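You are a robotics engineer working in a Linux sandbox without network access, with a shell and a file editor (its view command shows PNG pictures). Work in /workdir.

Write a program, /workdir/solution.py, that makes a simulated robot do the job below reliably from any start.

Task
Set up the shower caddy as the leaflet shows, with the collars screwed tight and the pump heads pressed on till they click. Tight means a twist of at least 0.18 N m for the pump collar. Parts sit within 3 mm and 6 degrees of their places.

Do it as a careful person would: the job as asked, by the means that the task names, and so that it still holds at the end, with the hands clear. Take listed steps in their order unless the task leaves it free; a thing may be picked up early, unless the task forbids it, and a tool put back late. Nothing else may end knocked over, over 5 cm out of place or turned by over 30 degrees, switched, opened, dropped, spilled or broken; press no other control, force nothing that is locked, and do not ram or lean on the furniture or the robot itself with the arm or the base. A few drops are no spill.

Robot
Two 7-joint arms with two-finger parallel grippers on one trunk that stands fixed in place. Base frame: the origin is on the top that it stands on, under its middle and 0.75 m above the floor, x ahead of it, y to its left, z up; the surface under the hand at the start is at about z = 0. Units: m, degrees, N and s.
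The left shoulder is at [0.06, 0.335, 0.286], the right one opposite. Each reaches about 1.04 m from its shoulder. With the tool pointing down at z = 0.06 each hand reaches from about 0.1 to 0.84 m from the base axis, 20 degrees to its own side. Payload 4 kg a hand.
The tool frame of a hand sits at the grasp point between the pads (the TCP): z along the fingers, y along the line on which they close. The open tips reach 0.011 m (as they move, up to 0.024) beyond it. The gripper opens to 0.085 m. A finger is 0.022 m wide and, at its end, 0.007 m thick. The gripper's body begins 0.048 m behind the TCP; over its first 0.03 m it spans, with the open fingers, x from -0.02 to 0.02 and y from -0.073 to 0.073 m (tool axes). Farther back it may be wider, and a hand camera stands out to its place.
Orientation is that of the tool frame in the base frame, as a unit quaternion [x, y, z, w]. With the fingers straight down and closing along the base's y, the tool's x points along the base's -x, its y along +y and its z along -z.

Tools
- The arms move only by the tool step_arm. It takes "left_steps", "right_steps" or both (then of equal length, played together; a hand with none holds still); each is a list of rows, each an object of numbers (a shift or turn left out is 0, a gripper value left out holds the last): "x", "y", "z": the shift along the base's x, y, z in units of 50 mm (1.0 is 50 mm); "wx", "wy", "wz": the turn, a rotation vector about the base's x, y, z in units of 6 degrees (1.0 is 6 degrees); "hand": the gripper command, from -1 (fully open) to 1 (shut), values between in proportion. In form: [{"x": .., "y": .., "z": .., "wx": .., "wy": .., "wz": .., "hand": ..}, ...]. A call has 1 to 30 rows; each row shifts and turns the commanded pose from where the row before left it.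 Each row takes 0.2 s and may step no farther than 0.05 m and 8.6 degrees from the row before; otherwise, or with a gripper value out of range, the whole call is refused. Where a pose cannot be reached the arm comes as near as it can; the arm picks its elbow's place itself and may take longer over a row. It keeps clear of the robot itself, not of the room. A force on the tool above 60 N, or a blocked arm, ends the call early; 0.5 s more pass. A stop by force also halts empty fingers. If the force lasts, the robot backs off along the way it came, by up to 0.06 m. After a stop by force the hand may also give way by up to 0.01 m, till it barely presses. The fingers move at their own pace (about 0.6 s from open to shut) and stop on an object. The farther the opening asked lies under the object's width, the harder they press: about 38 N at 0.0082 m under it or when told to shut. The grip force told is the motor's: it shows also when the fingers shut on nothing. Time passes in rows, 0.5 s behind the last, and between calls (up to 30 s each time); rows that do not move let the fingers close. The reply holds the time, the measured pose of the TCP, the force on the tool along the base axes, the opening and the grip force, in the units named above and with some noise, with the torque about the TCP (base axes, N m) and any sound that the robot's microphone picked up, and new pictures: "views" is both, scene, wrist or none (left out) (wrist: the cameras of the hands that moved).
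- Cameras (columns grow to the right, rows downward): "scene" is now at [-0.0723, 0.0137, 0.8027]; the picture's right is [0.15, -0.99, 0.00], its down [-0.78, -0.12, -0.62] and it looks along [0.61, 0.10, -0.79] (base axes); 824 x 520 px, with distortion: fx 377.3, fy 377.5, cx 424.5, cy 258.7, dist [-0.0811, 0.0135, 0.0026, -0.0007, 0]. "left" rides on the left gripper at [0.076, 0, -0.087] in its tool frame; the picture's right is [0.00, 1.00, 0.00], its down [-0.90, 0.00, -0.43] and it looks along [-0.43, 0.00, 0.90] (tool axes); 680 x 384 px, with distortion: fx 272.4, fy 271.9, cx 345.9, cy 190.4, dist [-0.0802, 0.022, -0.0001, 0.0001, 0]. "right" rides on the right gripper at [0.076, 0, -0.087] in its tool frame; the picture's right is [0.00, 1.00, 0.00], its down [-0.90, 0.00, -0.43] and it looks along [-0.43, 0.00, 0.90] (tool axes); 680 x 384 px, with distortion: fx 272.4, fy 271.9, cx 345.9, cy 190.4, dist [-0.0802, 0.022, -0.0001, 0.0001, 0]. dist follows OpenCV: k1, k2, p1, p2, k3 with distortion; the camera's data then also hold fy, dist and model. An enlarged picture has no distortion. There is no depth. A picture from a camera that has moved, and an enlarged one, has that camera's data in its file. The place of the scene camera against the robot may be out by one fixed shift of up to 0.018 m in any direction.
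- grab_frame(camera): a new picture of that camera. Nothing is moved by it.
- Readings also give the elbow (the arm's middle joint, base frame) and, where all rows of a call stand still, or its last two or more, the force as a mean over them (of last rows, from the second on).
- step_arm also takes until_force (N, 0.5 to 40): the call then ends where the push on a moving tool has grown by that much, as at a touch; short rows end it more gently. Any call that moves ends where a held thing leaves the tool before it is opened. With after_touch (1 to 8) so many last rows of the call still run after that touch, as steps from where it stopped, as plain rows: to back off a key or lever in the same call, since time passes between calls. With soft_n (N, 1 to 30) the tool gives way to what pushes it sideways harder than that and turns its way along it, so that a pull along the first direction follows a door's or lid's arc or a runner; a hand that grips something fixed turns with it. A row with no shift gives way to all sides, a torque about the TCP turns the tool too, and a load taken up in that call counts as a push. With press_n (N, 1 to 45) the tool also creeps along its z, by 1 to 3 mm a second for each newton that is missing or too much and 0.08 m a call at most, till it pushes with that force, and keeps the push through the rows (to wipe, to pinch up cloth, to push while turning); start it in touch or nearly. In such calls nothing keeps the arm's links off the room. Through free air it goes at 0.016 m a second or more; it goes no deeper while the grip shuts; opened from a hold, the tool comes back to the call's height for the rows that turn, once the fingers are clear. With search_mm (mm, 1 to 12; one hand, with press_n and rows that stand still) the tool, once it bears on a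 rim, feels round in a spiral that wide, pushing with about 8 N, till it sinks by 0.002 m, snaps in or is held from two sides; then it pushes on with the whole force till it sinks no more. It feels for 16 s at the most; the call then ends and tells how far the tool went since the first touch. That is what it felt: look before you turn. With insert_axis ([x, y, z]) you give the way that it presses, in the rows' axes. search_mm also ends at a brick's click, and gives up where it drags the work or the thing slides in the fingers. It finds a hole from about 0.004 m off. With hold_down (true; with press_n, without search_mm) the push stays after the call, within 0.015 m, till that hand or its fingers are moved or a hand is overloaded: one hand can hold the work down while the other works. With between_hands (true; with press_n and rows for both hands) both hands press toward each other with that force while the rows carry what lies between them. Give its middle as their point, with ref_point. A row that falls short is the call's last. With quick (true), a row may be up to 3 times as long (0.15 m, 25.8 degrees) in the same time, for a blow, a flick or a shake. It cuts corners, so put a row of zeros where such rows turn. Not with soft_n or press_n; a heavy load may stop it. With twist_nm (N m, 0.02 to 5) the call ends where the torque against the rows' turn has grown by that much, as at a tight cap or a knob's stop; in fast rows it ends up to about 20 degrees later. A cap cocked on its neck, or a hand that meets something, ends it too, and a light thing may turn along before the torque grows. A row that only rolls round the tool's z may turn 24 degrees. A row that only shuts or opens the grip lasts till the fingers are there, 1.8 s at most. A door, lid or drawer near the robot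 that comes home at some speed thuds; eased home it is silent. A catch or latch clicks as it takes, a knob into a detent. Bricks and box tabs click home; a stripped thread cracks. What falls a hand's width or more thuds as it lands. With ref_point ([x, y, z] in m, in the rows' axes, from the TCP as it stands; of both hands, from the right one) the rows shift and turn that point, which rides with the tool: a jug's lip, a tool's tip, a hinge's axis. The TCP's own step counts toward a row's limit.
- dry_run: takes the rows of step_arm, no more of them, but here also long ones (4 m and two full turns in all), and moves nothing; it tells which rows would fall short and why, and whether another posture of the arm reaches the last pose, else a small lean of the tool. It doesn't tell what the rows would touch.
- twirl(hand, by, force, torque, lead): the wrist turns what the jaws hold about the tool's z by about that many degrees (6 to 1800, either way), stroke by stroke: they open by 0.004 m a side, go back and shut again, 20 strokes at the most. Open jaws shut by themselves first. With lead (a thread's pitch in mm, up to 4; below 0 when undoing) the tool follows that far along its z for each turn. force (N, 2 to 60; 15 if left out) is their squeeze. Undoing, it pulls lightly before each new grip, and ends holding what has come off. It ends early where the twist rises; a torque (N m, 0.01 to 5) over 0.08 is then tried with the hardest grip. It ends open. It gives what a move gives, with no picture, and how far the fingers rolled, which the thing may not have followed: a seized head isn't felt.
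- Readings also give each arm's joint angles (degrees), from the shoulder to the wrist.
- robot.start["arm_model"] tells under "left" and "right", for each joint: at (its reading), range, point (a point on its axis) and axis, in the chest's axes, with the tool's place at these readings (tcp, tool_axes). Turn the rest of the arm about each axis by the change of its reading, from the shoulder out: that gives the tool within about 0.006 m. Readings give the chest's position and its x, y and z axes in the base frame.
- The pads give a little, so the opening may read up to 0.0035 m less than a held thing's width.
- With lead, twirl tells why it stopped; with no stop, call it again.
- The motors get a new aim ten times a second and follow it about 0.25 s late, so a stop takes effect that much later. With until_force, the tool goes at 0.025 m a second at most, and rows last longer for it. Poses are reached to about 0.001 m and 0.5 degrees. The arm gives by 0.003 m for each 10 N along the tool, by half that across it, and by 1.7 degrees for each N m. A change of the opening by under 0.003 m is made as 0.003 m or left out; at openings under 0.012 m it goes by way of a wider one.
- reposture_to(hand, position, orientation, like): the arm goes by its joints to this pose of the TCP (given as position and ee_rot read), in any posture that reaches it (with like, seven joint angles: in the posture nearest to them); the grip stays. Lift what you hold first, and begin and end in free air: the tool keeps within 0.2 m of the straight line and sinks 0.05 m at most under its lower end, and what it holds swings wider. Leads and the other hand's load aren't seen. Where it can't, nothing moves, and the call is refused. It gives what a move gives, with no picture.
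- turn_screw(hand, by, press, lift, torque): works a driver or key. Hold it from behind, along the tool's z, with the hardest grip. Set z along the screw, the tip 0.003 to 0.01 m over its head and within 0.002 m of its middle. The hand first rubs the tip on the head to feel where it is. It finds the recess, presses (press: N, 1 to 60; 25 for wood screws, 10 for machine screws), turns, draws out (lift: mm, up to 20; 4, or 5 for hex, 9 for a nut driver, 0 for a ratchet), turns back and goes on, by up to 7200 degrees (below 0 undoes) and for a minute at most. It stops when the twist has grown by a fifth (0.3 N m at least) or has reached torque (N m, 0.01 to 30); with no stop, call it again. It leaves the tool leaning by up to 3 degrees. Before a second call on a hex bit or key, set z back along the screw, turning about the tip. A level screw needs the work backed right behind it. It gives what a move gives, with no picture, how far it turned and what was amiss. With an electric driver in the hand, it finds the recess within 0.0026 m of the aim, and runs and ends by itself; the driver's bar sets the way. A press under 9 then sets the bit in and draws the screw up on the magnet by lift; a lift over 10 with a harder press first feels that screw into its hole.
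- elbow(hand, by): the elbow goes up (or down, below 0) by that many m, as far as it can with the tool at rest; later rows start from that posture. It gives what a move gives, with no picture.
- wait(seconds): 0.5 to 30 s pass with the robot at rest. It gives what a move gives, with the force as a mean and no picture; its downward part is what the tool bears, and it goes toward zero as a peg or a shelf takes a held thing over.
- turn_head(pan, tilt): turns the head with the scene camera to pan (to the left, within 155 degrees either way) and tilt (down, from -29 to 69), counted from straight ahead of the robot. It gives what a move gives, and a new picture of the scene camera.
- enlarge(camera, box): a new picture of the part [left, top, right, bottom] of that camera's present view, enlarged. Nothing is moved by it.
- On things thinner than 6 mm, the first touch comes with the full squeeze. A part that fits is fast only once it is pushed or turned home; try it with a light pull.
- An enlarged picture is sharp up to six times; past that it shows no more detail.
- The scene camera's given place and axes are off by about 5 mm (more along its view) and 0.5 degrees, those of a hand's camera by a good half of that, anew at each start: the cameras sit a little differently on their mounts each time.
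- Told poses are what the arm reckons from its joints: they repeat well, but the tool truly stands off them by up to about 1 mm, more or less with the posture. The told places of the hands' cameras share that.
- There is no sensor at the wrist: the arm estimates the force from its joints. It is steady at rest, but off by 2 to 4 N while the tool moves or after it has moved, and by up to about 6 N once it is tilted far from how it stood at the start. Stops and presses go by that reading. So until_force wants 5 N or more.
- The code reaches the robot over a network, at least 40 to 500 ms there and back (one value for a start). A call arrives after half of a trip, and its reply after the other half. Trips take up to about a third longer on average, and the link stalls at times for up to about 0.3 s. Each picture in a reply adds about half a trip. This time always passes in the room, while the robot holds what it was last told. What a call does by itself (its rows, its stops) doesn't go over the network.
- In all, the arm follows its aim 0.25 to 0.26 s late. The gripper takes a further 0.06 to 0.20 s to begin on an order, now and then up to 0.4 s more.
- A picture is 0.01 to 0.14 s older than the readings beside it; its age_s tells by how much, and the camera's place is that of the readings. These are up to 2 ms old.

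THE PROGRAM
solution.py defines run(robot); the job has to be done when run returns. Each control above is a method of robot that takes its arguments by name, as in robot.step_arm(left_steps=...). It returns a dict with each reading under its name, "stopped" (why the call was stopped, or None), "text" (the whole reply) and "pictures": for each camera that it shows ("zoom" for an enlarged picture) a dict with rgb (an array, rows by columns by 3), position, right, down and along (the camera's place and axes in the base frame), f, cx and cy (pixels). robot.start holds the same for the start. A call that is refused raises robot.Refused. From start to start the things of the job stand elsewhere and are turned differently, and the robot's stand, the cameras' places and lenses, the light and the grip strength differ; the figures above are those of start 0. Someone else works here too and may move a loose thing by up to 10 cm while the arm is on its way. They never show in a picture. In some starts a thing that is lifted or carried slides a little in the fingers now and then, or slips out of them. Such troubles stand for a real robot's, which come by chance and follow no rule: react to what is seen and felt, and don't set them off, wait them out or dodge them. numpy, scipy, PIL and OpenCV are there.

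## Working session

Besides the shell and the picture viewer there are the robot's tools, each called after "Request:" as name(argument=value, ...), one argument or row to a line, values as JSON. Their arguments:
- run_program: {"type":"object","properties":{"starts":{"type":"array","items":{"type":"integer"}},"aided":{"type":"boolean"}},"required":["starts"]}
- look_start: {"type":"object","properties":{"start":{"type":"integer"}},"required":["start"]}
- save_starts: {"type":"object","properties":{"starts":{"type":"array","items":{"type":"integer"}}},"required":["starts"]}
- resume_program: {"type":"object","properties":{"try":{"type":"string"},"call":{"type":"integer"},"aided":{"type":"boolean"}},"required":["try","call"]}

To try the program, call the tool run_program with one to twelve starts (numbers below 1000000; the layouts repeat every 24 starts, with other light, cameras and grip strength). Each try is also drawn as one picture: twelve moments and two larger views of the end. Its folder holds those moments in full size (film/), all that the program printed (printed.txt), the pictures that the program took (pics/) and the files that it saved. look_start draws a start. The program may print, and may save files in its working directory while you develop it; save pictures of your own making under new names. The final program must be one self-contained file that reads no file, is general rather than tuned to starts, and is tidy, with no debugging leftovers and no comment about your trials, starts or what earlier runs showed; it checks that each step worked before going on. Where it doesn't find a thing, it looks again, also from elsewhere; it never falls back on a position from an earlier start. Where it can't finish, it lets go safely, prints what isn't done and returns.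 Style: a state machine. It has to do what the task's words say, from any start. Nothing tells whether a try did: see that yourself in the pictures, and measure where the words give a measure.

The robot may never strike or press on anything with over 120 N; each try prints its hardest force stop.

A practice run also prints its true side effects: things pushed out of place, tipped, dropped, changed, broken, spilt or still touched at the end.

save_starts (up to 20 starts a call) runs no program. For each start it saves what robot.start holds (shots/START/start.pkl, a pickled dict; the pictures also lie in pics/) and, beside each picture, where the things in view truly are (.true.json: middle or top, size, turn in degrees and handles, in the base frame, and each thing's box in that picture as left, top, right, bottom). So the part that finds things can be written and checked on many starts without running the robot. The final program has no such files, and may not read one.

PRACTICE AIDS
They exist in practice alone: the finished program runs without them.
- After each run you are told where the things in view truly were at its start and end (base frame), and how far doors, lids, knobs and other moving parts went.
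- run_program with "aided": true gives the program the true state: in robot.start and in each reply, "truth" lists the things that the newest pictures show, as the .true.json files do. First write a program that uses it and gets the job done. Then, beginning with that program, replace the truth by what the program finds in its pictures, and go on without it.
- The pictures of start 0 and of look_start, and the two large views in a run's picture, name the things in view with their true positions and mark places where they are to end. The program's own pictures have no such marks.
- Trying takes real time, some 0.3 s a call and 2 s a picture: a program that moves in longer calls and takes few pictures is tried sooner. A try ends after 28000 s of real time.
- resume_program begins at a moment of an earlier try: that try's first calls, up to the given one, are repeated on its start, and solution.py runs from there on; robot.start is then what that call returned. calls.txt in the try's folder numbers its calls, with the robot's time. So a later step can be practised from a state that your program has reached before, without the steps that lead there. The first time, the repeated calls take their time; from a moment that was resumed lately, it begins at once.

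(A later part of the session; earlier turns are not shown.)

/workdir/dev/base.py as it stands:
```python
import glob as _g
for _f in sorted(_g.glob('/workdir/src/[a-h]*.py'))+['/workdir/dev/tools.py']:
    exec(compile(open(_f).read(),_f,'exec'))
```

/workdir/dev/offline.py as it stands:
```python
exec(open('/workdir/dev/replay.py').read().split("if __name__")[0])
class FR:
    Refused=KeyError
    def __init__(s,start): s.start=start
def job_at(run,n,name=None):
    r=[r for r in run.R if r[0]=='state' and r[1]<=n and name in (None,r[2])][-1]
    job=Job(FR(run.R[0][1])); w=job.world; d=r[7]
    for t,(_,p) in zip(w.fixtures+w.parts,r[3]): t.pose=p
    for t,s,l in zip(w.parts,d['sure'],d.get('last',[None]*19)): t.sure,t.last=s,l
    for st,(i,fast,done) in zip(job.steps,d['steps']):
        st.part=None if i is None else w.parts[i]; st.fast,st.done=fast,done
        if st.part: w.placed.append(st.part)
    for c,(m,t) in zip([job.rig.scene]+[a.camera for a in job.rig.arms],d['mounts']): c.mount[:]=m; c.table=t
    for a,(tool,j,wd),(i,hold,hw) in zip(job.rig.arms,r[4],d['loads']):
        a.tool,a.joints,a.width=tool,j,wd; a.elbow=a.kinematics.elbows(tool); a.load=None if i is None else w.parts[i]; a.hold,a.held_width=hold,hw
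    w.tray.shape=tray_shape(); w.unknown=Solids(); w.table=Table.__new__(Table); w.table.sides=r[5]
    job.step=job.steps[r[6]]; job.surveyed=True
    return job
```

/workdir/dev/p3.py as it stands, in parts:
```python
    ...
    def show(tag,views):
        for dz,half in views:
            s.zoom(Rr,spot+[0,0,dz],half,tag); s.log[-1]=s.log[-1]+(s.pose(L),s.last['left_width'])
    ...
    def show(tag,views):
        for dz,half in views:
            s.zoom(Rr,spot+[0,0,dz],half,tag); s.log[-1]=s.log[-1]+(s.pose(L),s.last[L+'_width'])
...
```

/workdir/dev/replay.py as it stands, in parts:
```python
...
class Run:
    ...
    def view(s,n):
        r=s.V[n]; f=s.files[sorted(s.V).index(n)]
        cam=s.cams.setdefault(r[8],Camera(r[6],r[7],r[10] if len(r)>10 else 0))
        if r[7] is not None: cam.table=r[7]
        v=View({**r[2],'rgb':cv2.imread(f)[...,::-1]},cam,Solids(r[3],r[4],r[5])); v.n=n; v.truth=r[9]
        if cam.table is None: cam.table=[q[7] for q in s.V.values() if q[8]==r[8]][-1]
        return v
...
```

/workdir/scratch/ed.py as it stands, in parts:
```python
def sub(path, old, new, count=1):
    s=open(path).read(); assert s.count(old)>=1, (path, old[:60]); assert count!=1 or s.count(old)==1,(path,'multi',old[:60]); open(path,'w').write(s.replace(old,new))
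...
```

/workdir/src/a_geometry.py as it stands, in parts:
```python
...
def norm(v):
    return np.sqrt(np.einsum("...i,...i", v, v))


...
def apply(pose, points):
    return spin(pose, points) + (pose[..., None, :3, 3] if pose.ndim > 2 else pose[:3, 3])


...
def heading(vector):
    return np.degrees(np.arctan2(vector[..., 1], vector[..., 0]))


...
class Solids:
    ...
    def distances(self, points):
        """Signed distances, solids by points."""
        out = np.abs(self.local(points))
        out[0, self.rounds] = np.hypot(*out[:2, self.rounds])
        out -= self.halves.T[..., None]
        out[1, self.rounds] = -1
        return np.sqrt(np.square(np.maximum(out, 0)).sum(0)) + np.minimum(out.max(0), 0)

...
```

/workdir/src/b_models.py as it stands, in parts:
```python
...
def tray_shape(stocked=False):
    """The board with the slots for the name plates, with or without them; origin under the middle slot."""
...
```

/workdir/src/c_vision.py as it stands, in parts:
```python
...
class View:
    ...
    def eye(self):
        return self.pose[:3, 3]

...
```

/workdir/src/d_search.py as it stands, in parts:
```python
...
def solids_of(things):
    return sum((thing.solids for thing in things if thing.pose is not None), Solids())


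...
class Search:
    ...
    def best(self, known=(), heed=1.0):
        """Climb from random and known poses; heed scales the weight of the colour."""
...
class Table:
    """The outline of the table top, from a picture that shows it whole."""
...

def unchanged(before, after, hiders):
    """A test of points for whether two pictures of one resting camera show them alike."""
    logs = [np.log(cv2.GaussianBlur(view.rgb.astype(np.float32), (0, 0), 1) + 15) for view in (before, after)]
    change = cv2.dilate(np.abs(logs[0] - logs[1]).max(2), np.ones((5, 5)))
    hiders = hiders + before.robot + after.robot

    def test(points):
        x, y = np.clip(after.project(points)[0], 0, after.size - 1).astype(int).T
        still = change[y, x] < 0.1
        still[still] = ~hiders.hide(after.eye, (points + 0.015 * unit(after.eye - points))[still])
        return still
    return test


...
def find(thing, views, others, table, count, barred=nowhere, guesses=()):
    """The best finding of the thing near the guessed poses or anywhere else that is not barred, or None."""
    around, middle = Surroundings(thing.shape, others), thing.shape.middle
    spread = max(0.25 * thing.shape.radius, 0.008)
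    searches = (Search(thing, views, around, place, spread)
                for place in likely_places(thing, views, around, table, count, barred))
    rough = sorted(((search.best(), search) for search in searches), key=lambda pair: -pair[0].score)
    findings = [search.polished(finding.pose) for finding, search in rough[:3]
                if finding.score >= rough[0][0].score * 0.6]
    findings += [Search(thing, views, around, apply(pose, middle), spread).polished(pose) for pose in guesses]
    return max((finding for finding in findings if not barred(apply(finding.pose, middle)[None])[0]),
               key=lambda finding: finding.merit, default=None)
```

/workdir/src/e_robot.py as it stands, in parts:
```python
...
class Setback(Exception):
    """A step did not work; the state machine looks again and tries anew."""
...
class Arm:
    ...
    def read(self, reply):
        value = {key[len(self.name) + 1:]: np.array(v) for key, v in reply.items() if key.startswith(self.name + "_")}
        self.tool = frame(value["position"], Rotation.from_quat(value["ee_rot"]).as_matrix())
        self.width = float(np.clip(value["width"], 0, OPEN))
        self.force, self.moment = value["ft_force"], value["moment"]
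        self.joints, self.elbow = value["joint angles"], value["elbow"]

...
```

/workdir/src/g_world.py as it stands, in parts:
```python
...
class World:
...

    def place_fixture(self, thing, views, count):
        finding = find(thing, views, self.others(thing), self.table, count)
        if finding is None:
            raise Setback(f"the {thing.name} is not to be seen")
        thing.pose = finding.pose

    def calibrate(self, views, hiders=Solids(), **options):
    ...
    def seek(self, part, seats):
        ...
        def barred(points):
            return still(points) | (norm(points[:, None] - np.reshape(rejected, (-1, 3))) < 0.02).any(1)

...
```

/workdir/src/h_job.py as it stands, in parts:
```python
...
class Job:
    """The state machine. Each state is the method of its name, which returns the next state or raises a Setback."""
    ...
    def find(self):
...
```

```bash
cd /workdir && cat dev/replay.py && cat src/e_robot.py && ls shots | head -40; ls shots/3 shots/3/pics
```

```text
exec(open('/workdir/dev/base.py').read())
import time,os
KINDS=make_kinds()
SH={k:v.shape for k,v in KINDS.items()}; SH.update(caddy=caddy_shape(),rack=rack_shape(),tray=tray_shape(),leaflet=leaflet_shape(),tub=tub_shape())
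class Run:
    def __init__(s,name):
        s.dir=glob.glob(f'/workdir/runs/{name}*')[0] if not os.path.isdir('/workdir/runs/'+name) else '/workdir/runs/'+name
        s.R=pickle.load(open(s.dir+'/rec.pkl','rb')); s.V={r[1]:r for r in s.R if r[0]=='view'}; s.cams={}
        s.files=sorted((p for p in glob.glob(s.dir+'/pics/*.png') if not os.path.basename(p).startswith('000')),key=lambda p:int(os.path.basename(p).split('_')[0]))
    def view(s,n):
        r=s.V[n]; f=s.files[sorted(s.V).index(n)]
        cam=s.cams.setdefault(r[8],Camera(r[6],r[7],r[10] if len(r)>10 else 0))
        if r[7] is not None: cam.table=r[7]
        v=View({**r[2],'rgb':cv2.imread(f)[...,::-1]},cam,Solids(r[3],r[4],r[5])); v.n=n; v.truth=r[9]
        if cam.table is None: cam.table=[q[7] for q in s.V.values() if q[8]==r[8]][-1]
        return v
    def sights(s,n): return [r for r in s.R if r[0]=='sight' and r[1]==n]
    def state(s,n): return [r for r in s.R if r[0]=='state' and r[1]<=n][-1]
def things(L): return [Thing(n,SH[n],None,p,True) for n,p in L if p is not None]
def overlay(run,n):
    v=run.view(n); im=v.rgb[...,::-1].copy()
    for r in run.sights(n): draw(v,[(SH[r[2]],r[4])],solids_of(things(r[5])),im=im)
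    return im
def show(ims,labels,cols=3,w=520):
    sheet([cv2.resize(i,None,fx=min(w/i.shape[1],w*0.72/i.shape[0]),fy=min(w/i.shape[1],w*0.72/i.shape[0]),interpolation=cv2.INTER_AREA) for i in ims],cols,'/workdir/scratch/o.png',1,labels)
if __name__=='__main__' and 'replay' in sys.argv[0]:
    ims=[];lab=[]
    for a in sys.argv[1:]:
        if '_' in a: run=Run(a)
        else: ims.append(overlay(run,int(a))); lab.append(a)
    show(ims,lab,3 if len(ims)>4 else 2,520 if len(ims)>4 else 680); print('ok')


# ---------------------------------------------------------- driving the robot

DOWN = np.diag([1.0, -1.0, -1.0])  # fingers down, hand camera on the side away from the robot


class Setback(Exception):
    """A step did not work; the state machine looks again and tries anew."""


class Mishap(Setback):
    """Something fell, was bumped or was moved, so things may no longer be where they were."""


def rod(start, end, radius):
    along = unit(end - start)
    across = unit(np.cross(along, (0.3, 0.5, 0.1)))
    pose = frame((start + end) / 2, np.c_[across, np.cross(along, across), along])
    return Solids(pose, (radius, radius, norm(end - start) / 2 + 0.7 * radius), [True])


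def hand_command(opening):
    return float(np.clip(1 - 2 * opening / OPEN, -1, 1))


class Arm:
    """One arm with its gripper and hand camera, and its latest readings."""

    def __init__(self, name, robot):
        self.name, self.robot = name, robot
        self.load = None  # the thing in the fingers
        self.hold = None  # its pose in the tool frame
        self.held_width = 0.0  # the opening when it was taken
        self.heard = ""  # the sounds during its calls
        self.read(robot.start)
        self.kinematics = Kinematics(name, robot.start, self.tool)
        self.home = frame((0.40, 0.46 * self.kinematics.side, 0.41), DOWN)
        self.camera = Camera()
        self.lens = View(robot.start["pictures"][name], self.camera)
        self.told_mount = inverse(self.tool) @ self.lens.told

    def read(self, reply):
        value = {key[len(self.name) + 1:]: np.array(v) for key, v in reply.items() if key.startswith(self.name + "_")}
        self.tool = frame(value["position"], Rotation.from_quat(value["ee_rot"]).as_matrix())
        self.width = float(np.clip(value["width"], 0, OPEN))
        self.force, self.moment = value["ft_force"], value["moment"]
        self.joints, self.elbow = value["joint angles"], value["elbow"]

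    @property
    def opening(self):
        return round(self.width, 3)

    @property
    def parked(self):
        return self.error(self.home) < 0.02

    @property
    def has_load(self):
        return self.width > max(self.held_width - 0.008, 0.5 * self.held_width)

    def check_load(self):
        if not self.has_load:
            raise Mishap("it has slipped out of the fingers")

    @property
    def mount(self):
        return self.told_mount @ self.camera.mount

    def solids_at(self, tool, elbow=None):
        elbow = self.kinematics.elbows(tool) if elbow is None else elbow
        return (hand_shape(self.opening).solids.moved(tool) + rod(self.kinematics.shoulder, elbow, 0.06)
                + rod(elbow, self.kinematics.wrist(tool), 0.055))

    @property
    def solids(self):
        return self.solids_at(self.tool, self.elbow)

    def call(self, control, **arguments):
        reply = getattr(self.robot, control)(**arguments)
        self.read(reply)
        self.heard += " ".join(line for line in reply["text"].splitlines() if line.startswith("heard"))
        if self.load:
            self.load.pose = self.tool @ self.hold
        return reply

    def step(self, rows, **options):
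        """Play rows, in as many calls as it takes, till one is stopped."""
        for first in range(0, len(rows), 30):
            reply = self.call("step_arm", **{self.name + "_steps": rows[first:first + 30]}, **options)
            if reply["stopped"]:
                break
        return reply

    def follow(self, poses, opening=None, settle=1):
        """Move through free air; anything that stops the move is a mishap."""
        rows = as_rows(self.tool, poses) + [{} for _ in range(settle)]
        if opening is not None:
            rows[0]["hand"] = hand_command(opening)
        reply = self.step(rows)
        if reply["stopped"]:
            raise Mishap(f"the {self.name} arm was stopped: {reply['stopped']}")

    def straight(self, goal, stride=0.03, **options):
        self.follow(paced(self.tool, goal, stride=stride), **options)

    def error(self, goal):
        """How far the tool is off a pose, counting a degree as two millimetres."""
        twist = difference(goal, self.tool)
        return norm(twist[:3]) + 2 * MM * np.degrees(norm(twist[3:]))

    def feel(self, goal, axis, force=6):
        """Line up with a pose along an axis and go there slowly. True if something was met on the way."""
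        length = max((goal - self.tool)[:3, 3] @ axis, MM)
        left = np.r_[np.arange(0, min(length, 0.03), 0.003), np.arange(0.03, length, 0.005)][::-1]
        poses = shifted(goal, -left[:, None] * axis)
        reply = self.step(as_rows(self.tool, [*paced(self.tool, poses[0], stride=0.01), *poses[1:]]), until_force=force)
        return bool(reply["stopped"])

    def push_down(self, force, seconds, **options):
        self.step([{} for _ in range(round(seconds / 0.2))], press_n=force, insert_axis=[0, 0, -1], **options)

    def ease(self):
        """Take back a push; till then the arm aims deeper than it stands."""
        self.push_down(2, 1.8)

    def grip(self, opening):
        self.step([{"hand": hand_command(opening)}, {}])

    def raise_elbow(self):
        sunk = self.kinematics.elbows(self.tool)[2] - self.elbow[2]
        if sunk > 0.02:
            self.call("elbow", hand=self.name, by=float(sunk))

    def reposture(self, goal):
        """Go by the joints, into the posture that the plans count on."""
        self.call("reposture_to", hand=self.name, position=goal[:3, 3].tolist(),
                  orientation=Rotation.from_matrix(goal[:3, :3]).as_quat().tolist(),
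                  like=self.kinematics.solve(goal)[0].tolist())


class Rig:
    """Both arms and the head."""

    def __init__(self, robot):
        self.robot = robot
        self.arms = [Arm(name, robot) for name in ("left", "right")]
        self.scene, self.lens = Camera(slop=0.8 * MM, play=12 * MM), None
        self.feet = sum((rod(arm.kinematics.shoulder * (1, 1, 0), arm.kinematics.shoulder, 0.065) for arm in self.arms),
                        rod(np.zeros(3), 0.25 * Z, 0.065))
        self.body = self.feet + rod(np.zeros(3), 0.75 * Z, 0.065)

    def other(self, arm):
        return self.arms[arm is self.arms[0]]

    @property
    def solids(self):
        return (self.arms[0].solids + self.arms[1].solids + self.feet).grown(MM)

    def overview(self):
        self.lens = View(self.robot.turn_head(pan=0, tilt=56)["pictures"]["scene"], self.scene, self.solids)
        return self.lens

    def enlarged(self, name, lens, points):
        picture = self.robot.enlarge(camera=name, box=lens.box_round(points))["pictures"]["zoom"]
        return View(picture, lens.camera, self.solids)

    def glance(self, points):
        """The scene camera's picture of some points."""
        return self.enlarged("scene", self.lens, points)

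    def shoot(self, arm, points):
        """A hand camera's picture of some points."""
        arm.lens.told = arm.tool @ arm.told_mount
        return self.enlarged(arm.name, arm.lens, points)

    def stereo(self, arm, points):
        return [self.shoot(arm, points), self.glance(points)]


def dome(middle, radius):
    """Points on the upper half of a sphere."""
    directions = np.array(list(itertools.product((-1, 0, 1), (-1, 0, 1), (0, 1))), float)
    return middle + radius * unit(directions)
0
1
10
11
12
13
14
15
16
17
18
19
2
20
21
22
23
3
4
5
6
7
8
9
shots/3:
pics
start.pkl

shots/3/pics:
000_left.json
000_left.png
000_left.true.json
000_right.json
000_right.png
000_right.true.json
000_scene.json
000_scene.png
000_scene.true.json
```

```bash
cd /workdir && export OMP_NUM_THREADS=1 OPENBLAS_NUM_THREADS=1 && cat > scratch/r1.py <<'E'
exec(open('/workdir/dev/offline.py').read())
ims=[];lab=[]
for s in (28,47,29,25):
    run=Run(f'023_start{s}'); n=min(run.V)
    v=run.view(n); ims.append(v.rgb[...,::-1].copy()); lab.append(f'{s} #{n}')
show(ims,lab,2,760)
E
python3 scratch/r1.py
```

```text
(no output)
```

View /workdir/scratch/o.png

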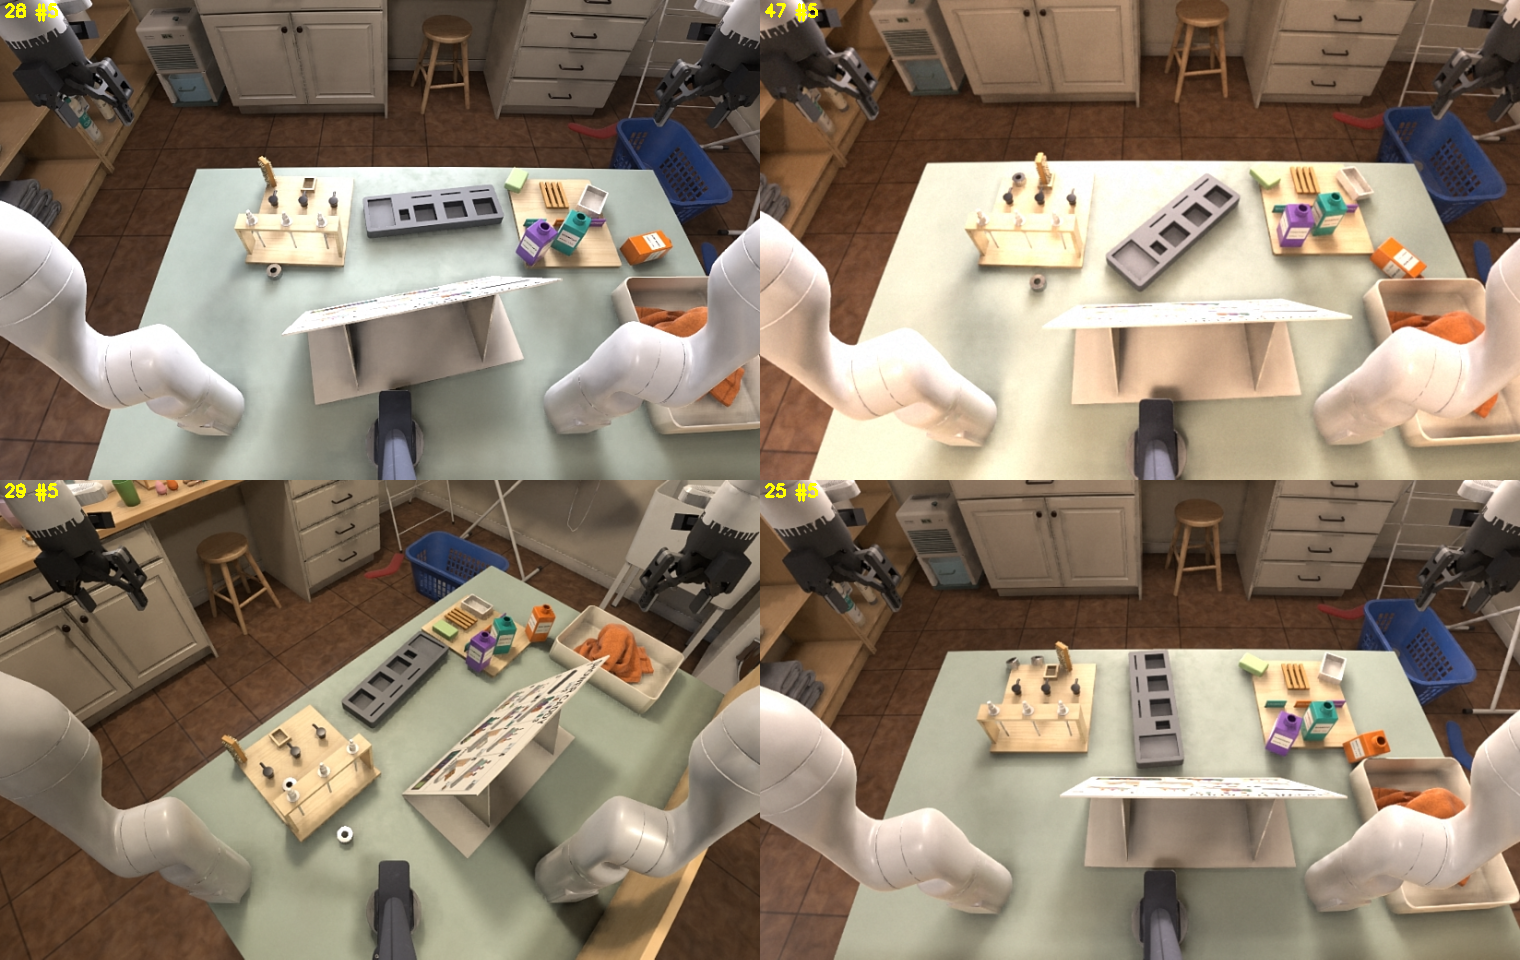

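```bash
cd /workdir && grep -n -A14 "^def tub_shape\|^def leaflet_shape\|^def tray_shape\|^def rack_shape" src/b_models.py | head -80; grep -n -B2 -A22 "def survey\b" src/h_job.py; grep -n -A30 "^class Shape" src/*.py | cut -d- -f3- | head -50
```

```text
82:def rack_shape():
83-    """The board with the rack for the tubes, the pegs for the heads and a holder; origin under the middle tube."""
84-    shape = Shape("wood", 5).box((270, 230, 10), (95, 0, 5)).box((40, 220, 8), (0, 0, 112))
85-    for y in (-106, 106):
86-        shape.box((40, 8, 98), (0, y, 59))
87-    for y in (-75, 0, 75):
88-        shape.cylinder(16, 10, 22, (125, y, 0), drawn=False).cylinder(7, 22, 31, (125, y, 0), drawn=False)
89-    for side in (-1, 1):
90-        shape.box((45, 5, 14), (195.3, 15 * side, 17)).box((5, 25, 14), (195.3 + 20 * side, 0, 17), drawn=False)
91-    return shape
92-
93-
94:def tray_shape(stocked=False):
95-    """The board with the slots for the name plates, with or without them; origin under the middle slot."""
96-    shape = Shape("wood", 5).box((270, 230, 12), (19.5, 0, 6), upright=6)
97-    skin, shape.step = shape.skin, 2.5
98-    for y in (-75, 0, 75) if stocked else ():
99-        shape.box((3.7, 50, 26), (0, y, 25))
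100-    shape.skin = skin
101-    return shape
102-
103-
104:def leaflet_shape():
105-    """Origin under the middle of the sheet's lower edge, x out of its printed side."""
106-    slope = turn(Y, -30)
107-    shape = Shape("white chrome grey", 10, trust=0.3).box((2, 420, 296), slope @ (-1, 0, 148) + 4 * Z, axes=slope)
108-    shape.box((188, 420, 2.5), (-99, 0, 1.25))
109-    return shape.box((90, 280, 150), (-140, 0, 77), drawn=False)
110-
111-
112:def tub_shape():
113-    return Shape("white chrome orange", 8, trust=0.6).box((312, 222, 75), (0, 0, 37.5), upright=22).outline((296, 206), (0, 0, 75))
114-
115-
116-# --------------------------------------------------------- model of the robot
117-
118-OPEN = 0.085
119-PAD_LENGTH, PAD_WIDTH = 38.0, 22.0
120-
121-
122-def tip_reach(opening):
123-    """How far the fingertips stand beyond the TCP."""
124-    return (23.6 - 57.15 + np.sqrt(57.15 ** 2 - (opening / MM / 2 - 6.2) ** 2)) * MM
125-
126-
122-        return State.RECOVER if self.surveyed else State.FINISH if self.given_up else State.SURVEY
123-
124:    def survey(self):
125-        for arm in self.rig.arms:
126-            arm.straight(raised(arm.tool, 0.40 - arm.tool[2, 3]))
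127-        for arm in self.rig.arms:
128-            arm.reposture(arm.home)
129-        self.world.survey_fixtures()
130-        self.world.survey_parts()
131-        self.surveyed = True
132-        return State.CHOOSE
133-
134-    def choose(self):
135-        open_steps = [step for step in self.steps if not step.done]
136-        if not open_steps:
137-            return State.FINISH if self.inspected else State.INSPECT
138-        self.step = open_steps[0]
139-        return State.CHECK if self.step.part else State.FIND
140-
141-    def seek(self, part):
142-        seats = [self.world.caddy.pose @ step.rest for step in self.steps if step.kind.name == part.name and not step.part]
143-        return self.world.seek(part, seats)
144-
145-    def find(self):
146-        step = self.step
src/a_geometry.py:157:class Shape:
    """A rigid model built in millimetres: solids, edge samples and coloured surface samples."""

    def __init__(self, colours="", step=3.0, trust=1.0):
        self.colours, self.step = frozenset(colours.split()), step
        self.trust = trust  # weight of the colour against the edges
        self.solids = Solids()
        self.edges = np.zeros((0, 14))  # core point, tangent, two face normals, radius, owner
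        self.skin = np.zeros((0, 7))  # point, normal, area
        self.marks = np.zeros((0, 6))  # point and normal of print that tells which way is up
        self.hull = np.zeros((0, 3))
        self.hollow = None  # finer solids, where a finger may reach inside

    @property
    def middle(self):
        return (self.hull.min(0) + self.hull.max(0)) / 2

    @property
    def radius(self):
        return norm(self.hull - self.middle).max()

    @property
    def upset(self):
        """The turn that puts it on its head in the same place."""
        return frame(self.middle, turn(X, 180)) @ frame(-self.middle)

    def cloud(self):
        return surface_points(self.solids, np.full(len(self.solids), 0.008))[0]

    def add_edge(self, points, tangent, first, second, radius=0.0):
```

```bash
cd /workdir && export OMP_NUM_THREADS=1 OPENBLAS_NUM_THREADS=1 && cat scratch/ed.py && cd scratch && python3 - <<'E'
exec(open('ed.py').read())
sub(D,'''    rough = sorted(((search.best(), search) for search in searches), key=lambda pair: -pair[0].score)
''','''    rough = sorted(((search.best(), search) for search in searches), key=lambda pair: -pair[0].score)
    rough = [(finding, search) for finding, search in rough if allowed(finding)]
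''')
sub(D,'''    spread = max(0.25 * thing.shape.radius, 0.008)
    searches =''','''    spread = max(0.25 * thing.shape.radius, 0.008)

    def allowed(finding):
        return not barred(apply(finding.pose, middle)[None])[0]

    searches =''')
sub(D,'''    return max((finding for finding in findings if not barred(apply(finding.pose, middle)[None])[0]),
               key=lambda finding: finding.merit, default=None)''','''    return max(filter(allowed, findings), key=lambda finding: finding.merit, default=None)''')
sub(G,'''    def place_fixture(self, thing, views, count):
        finding = find(thing, views, self.others(thing), self.table, count)
        if finding is None:
            raise Setback(f"the {thing.name} is not to be seen")
        thing.pose = finding.pose
''','''    def place_fixture(self, thing, views, count, rejected=()):
        """Find a fixture clear of the others and of some rejected places, and tell how well its edges fit."""
        others, clear = self.others(thing), 0.35 * np.ptp(thing.shape.hull[:, :2], axis=0).min()

        def barred(points):
            return (solids_of(others).distances(points * (1, 1, 0)) < clear).any(0) | close_to(points, rejected, clear)

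        finding = find(thing, views, others, self.table, count, barred, [] if thing.pose is None else [thing.pose])
        if finding is None:
            raise Setback(f"the {thing.name} is not to be seen")
        thing.pose = finding.pose
        return finding.support
''')
sub(G,'''            return still(points) | (norm(points[:, None] - np.reshape(rejected, (-1, 3))) < 0.02).any(1)''','''            return still(points) | close_to(points, rejected, 0.02)''')
sub(D,'''def unchanged(before''','''def close_to(points, places, distance):
    return (norm(points[:, None] - np.reshape(places, (-1, 3))) < distance).any(1)


def unchanged(before''')
E
cd .. && grep -n "look\|fixture caddy" runs/023_start28/log.txt | head -20; cat dev/base.py
```

```text
def sub(path, old, new, count=1):
    s=open(path).read(); assert s.count(old)>=1, (path, old[:60]); assert count!=1 or s.count(old)==1,(path,'multi',old[:60]); open(path,'w').write(s.replace(old,new))
def between(path, a, b, new):
    s=open(path).read(); assert s.count(a)==1,(path,a,s.count(a)); i=s.index(a); j=len(s) if b is None else s.index(b,i+1); open(path,'w').write(s[:i]+new+s[j:])
A,B,C,D,E,F,G,H=['/workdir/src/'+n+'.py' for n in 'a_geometry b_models c_vision d_search e_robot f_planning g_world h_job'.split()]
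4:[10 28s]   look [0.54, -0.1, 0.03] #10 eye [0.53, -0.08, 0.51] 3s
5:[12 31s]   look [0.52, 0.22, 0.03] #12 eye [0.47, 0.14, 0.5] 2s
6:[14 35s]   look [0.52, 0.22, 0.03] #14 eye [0.57, 0.48, 0.43] 4s
7:[16 38s]   look [0.52, 0.22, 0.03] #16 eye [0.32, 0.39, 0.43] 3s
8:[19 45s]   look [0.54, -0.1, 0.03] #19 eye [0.57, -0.28, 0.47] 6s
9:[21 48s]   look [0.51, -0.43, 0.03] #21 eye [0.59, -0.36, 0.5] 2s
10:[23 52s]   look [0.51, -0.43, 0.03] #23 eye [0.47, -0.68, 0.43] 4s
11:[25 57s]   look [0.51, -0.43, 0.03] #25 eye [0.38, -0.2, 0.43] 4s
12:[27 66s]   look [0.52, -0.1, 0.02] #27 eye [0.53, -0.15, 0.33] 7s
13:[29 70s]   look [0.52, -0.1, 0.02] #29 eye [0.39, 0.01, 0.29] 4s
15:[32 79s]   look [0.52, -0.1, 0.02] #32 eye [0.44, -0.25, 0.29] 7s
16:[35 87s]   look [0.52, -0.1, 0.02] #35 eye [0.66, 0.01, 0.29] 7s
17:[37 93s]   look [0.52, -0.1, 0.02] #37 eye [0.35, -0.1, 0.28] 5s
18:[40 102s]   look [0.52, -0.1, 0.02] #40 eye [0.55, 0.07, 0.28] 7s
19:[40 102s]   fixture caddy [524.3, -97.9, -0.1] y97.6 t0.0  TRUE[-0.3, -0.2, -1.2] t0 y98.0
37:[42 116s]   look [0.53, -0.18, 0.03] #42 eye [0.52, -0.07, 0.2] 10s
38:[44 119s]   look [0.51, 0.0, 0.03] #44 eye [0.54, 0.01, 0.23] 3s
40:[48 129s]   look [0.53, -0.18, 0.03] #48 eye [0.59, -0.27, 0.2] 8s
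41:[50 132s]   look [0.51, 0.0, 0.03] #50 eye [0.49, -0.11, 0.2] 3s
42:[50 132s]   fixture caddy [524.3, -97.9, -0.2] y97.6 t0.0  TRUE[-0.3, -0.1, -1.1] t0 y98.0
import glob as _g
for _f in sorted(_g.glob('/workdir/src/[a-h]*.py'))+['/workdir/dev/tools.py']:
    exec(compile(open(_f).read(),_f,'exec'))
```

```bash
cd /workdir && export OMP_NUM_THREADS=1 OPENBLAS_NUM_THREADS=1 && cat > scratch/r2.py <<'E'
exec(open('/workdir/dev/offline.py').read())
def P(p): return f"{(p[:2,3]*1000).round().astype(int).tolist()} y{heading(p[:3,0]):.0f}"
for s in sys.argv[1:]:
    run=Run(s); ns=sorted(run.V)
    job=Job(FR(run.R[0][1])); w=job.world
    ov=run.view(ns[0]); ov.camera.mount=np.eye(4); w.table=Table(ov)
    out=f'{s} rough:'
    for t in w.fixtures[:3]:
        p=w.place_fixture(t,[ov],5); out+=f' {t.name} {P(t.pose)} p{p:.2f};'
    print(out)
    job=job_at(run,60,'choose'); w=job.world; w.tray.shape=tray_shape(True)
    for t in w.parts: t.pose=None
    run.cams={}
    V=[run.view(n) for n in ns[:12]]
    out='   fine:'
    for t in w.fixtures[3:]: t.pose=None
    for t in w.fixtures[:3]:
        p=w.place_fixture(t,V[4:],4); out+=f' {t.name} {P(t.pose)} p{p:.2f};'
    for t in w.fixtures[3:]:
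        p=w.place_fixture(t,V,8); out+=f' {t.name} {P(t.pose)} p{p:.2f};'
    print(out); out='   wrong:'
    for t in w.fixtures:
        keep=t.pose; m=t.middle; t.pose=None
        try: p=w.place_fixture(t,V,8,[m]); out+=f' {t.name} {P(t.pose)} p{p:.2f};'
        except Setback: out+=f' {t.name} none;'
        t.pose=keep
    print(out,flush=True)
E
(python3 scratch/r2.py 023_start28 023_start47 023_start29 023_start25 > scratch/r2a.txt 2>&1 &  python3 scratch/r2.py 023_start24 023_start38 023_start45 > scratch/r2b.txt 2>&1; wait); cat scratch/r2a.txt scratch/r2b.txt
```

```text
023_start28 rough: caddy [538, -103] y98 p0.77; rack [427, 226] y-2 p0.56; tray [493, -428] y0 p0.49;
   fine: caddy [524, -98] y98 p0.82; rack [414, 226] y-2 p0.72; tray [481, -420] y0 p0.64; leaflet [300, -17] y12 p0.74; tub [203, -466] y-96 p0.24;
   wrong: caddy [514, -23] y98 p0.50; rack none; tray none; leaflet [286, 13] y-158 p0.25; tub [147, -538] y-180 p0.33;
023_start47 rough: caddy [480, -54] y136 p0.84; rack [424, 267] y-1 p0.50; tray [530, -383] y0 p0.45;
   fine: caddy [466, -49] y135 p0.80; rack [411, 269] y-2 p0.69; tray [514, -377] y0 p0.64; leaflet [285, -52] y2 p0.68; tub [259, -396] y106 p0.16;
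   wrong: caddy [412, 3] y135 p0.43; rack none; tray [660, -362] y180 p0.22; leaflet [204, -32] y-52 p0.42; tub [150, -550] y-177 p0.49;
023_start29 rough: caddy [593, -17] y-39 p0.76; rack [254, 137] y44 p0.64; tray [761, -281] y45 p0.49;
   fine: caddy [576, -14] y-39 p0.88; rack [816, -196] y-133 p0.47; tray [295, 191] y44 p0.36; leaflet [385, -172] y43 p0.76; tub [634, -634] y-135 p0.54;
   wrong: caddy [635, -62] y-39 p0.57; rack none; tray none; leaflet [327, -112] y44 p0.46; tub [787, -853] y132 p0.40;
023_start25 rough: caddy [493, -4] y-175 p0.64; rack [401, 270] y1 p0.52; tray [488, -388] y-1 p0.50;
   fine: caddy [487, 6] y-175 p0.87; rack [396, 276] y-0 p0.70; tray [480, -371] y-0 p0.65; leaflet [292, -65] y-1 p0.76; tub [147, -547] y-179 p0.45;
   wrong: caddy [413, 0] y-175 p0.60; rack none; tray none; leaflet [293, 41] y-1 p0.39; tub [206, -436] y73 p0.20;
023_start24 rough: caddy [546, -15] y-23 p0.72; rack [233, 150] y42 p0.57; tray [764, -257] y45 p0.53;
   fine: caddy [527, -36] y-23 p0.86; rack [217, 127] y42 p0.70; tray [742, -276] y45 p0.70; leaflet [351, -142] y37 p0.78; tub [635, -632] y-135 p0.52;
   wrong: caddy [596, -65] y-23 p0.47; rack none; tray none; leaflet [179, -29] y-131 p0.46; tub [124, 342] y-139 p0.19;
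023_start38 rough: caddy [512, -49] y-73 p0.77; rack [235, 119] y45 p0.60; tray [737, -283] y45 p0.57;
   fine: caddy [519, -41] y-73 p0.86; rack [242, 126] y45 p0.69; tray [742, -276] y45 p0.66; leaflet [407, -200] y48 p0.75; tub [636, -633] y-135 p0.47;
   wrong: caddy [539, -108] y-73 p0.41; rack none; tray none; leaflet [468, -101] y17 p0.48; tub [754, -820] y-139 p0.28;
023_start45 rough: caddy [492, -60] y133 p0.79; rack [230, 124] y46 p0.67; tray [741, -265] y47 p0.60;
   fine: caddy [489, -70] y132 p0.83; rack [228, 115] y46 p0.68; tray [736, -277] y46 p0.65; leaflet [465, -224] y42 p0.80; tub [635, -634] y45 p0.52;
   wrong: caddy [439, -15] y132 p0.53; rack none; tray [838, -170] y-134 p0.28; leaflet [1211, -542] y-45 p0.48; tub [788, -789] y-138 p0.36;
```

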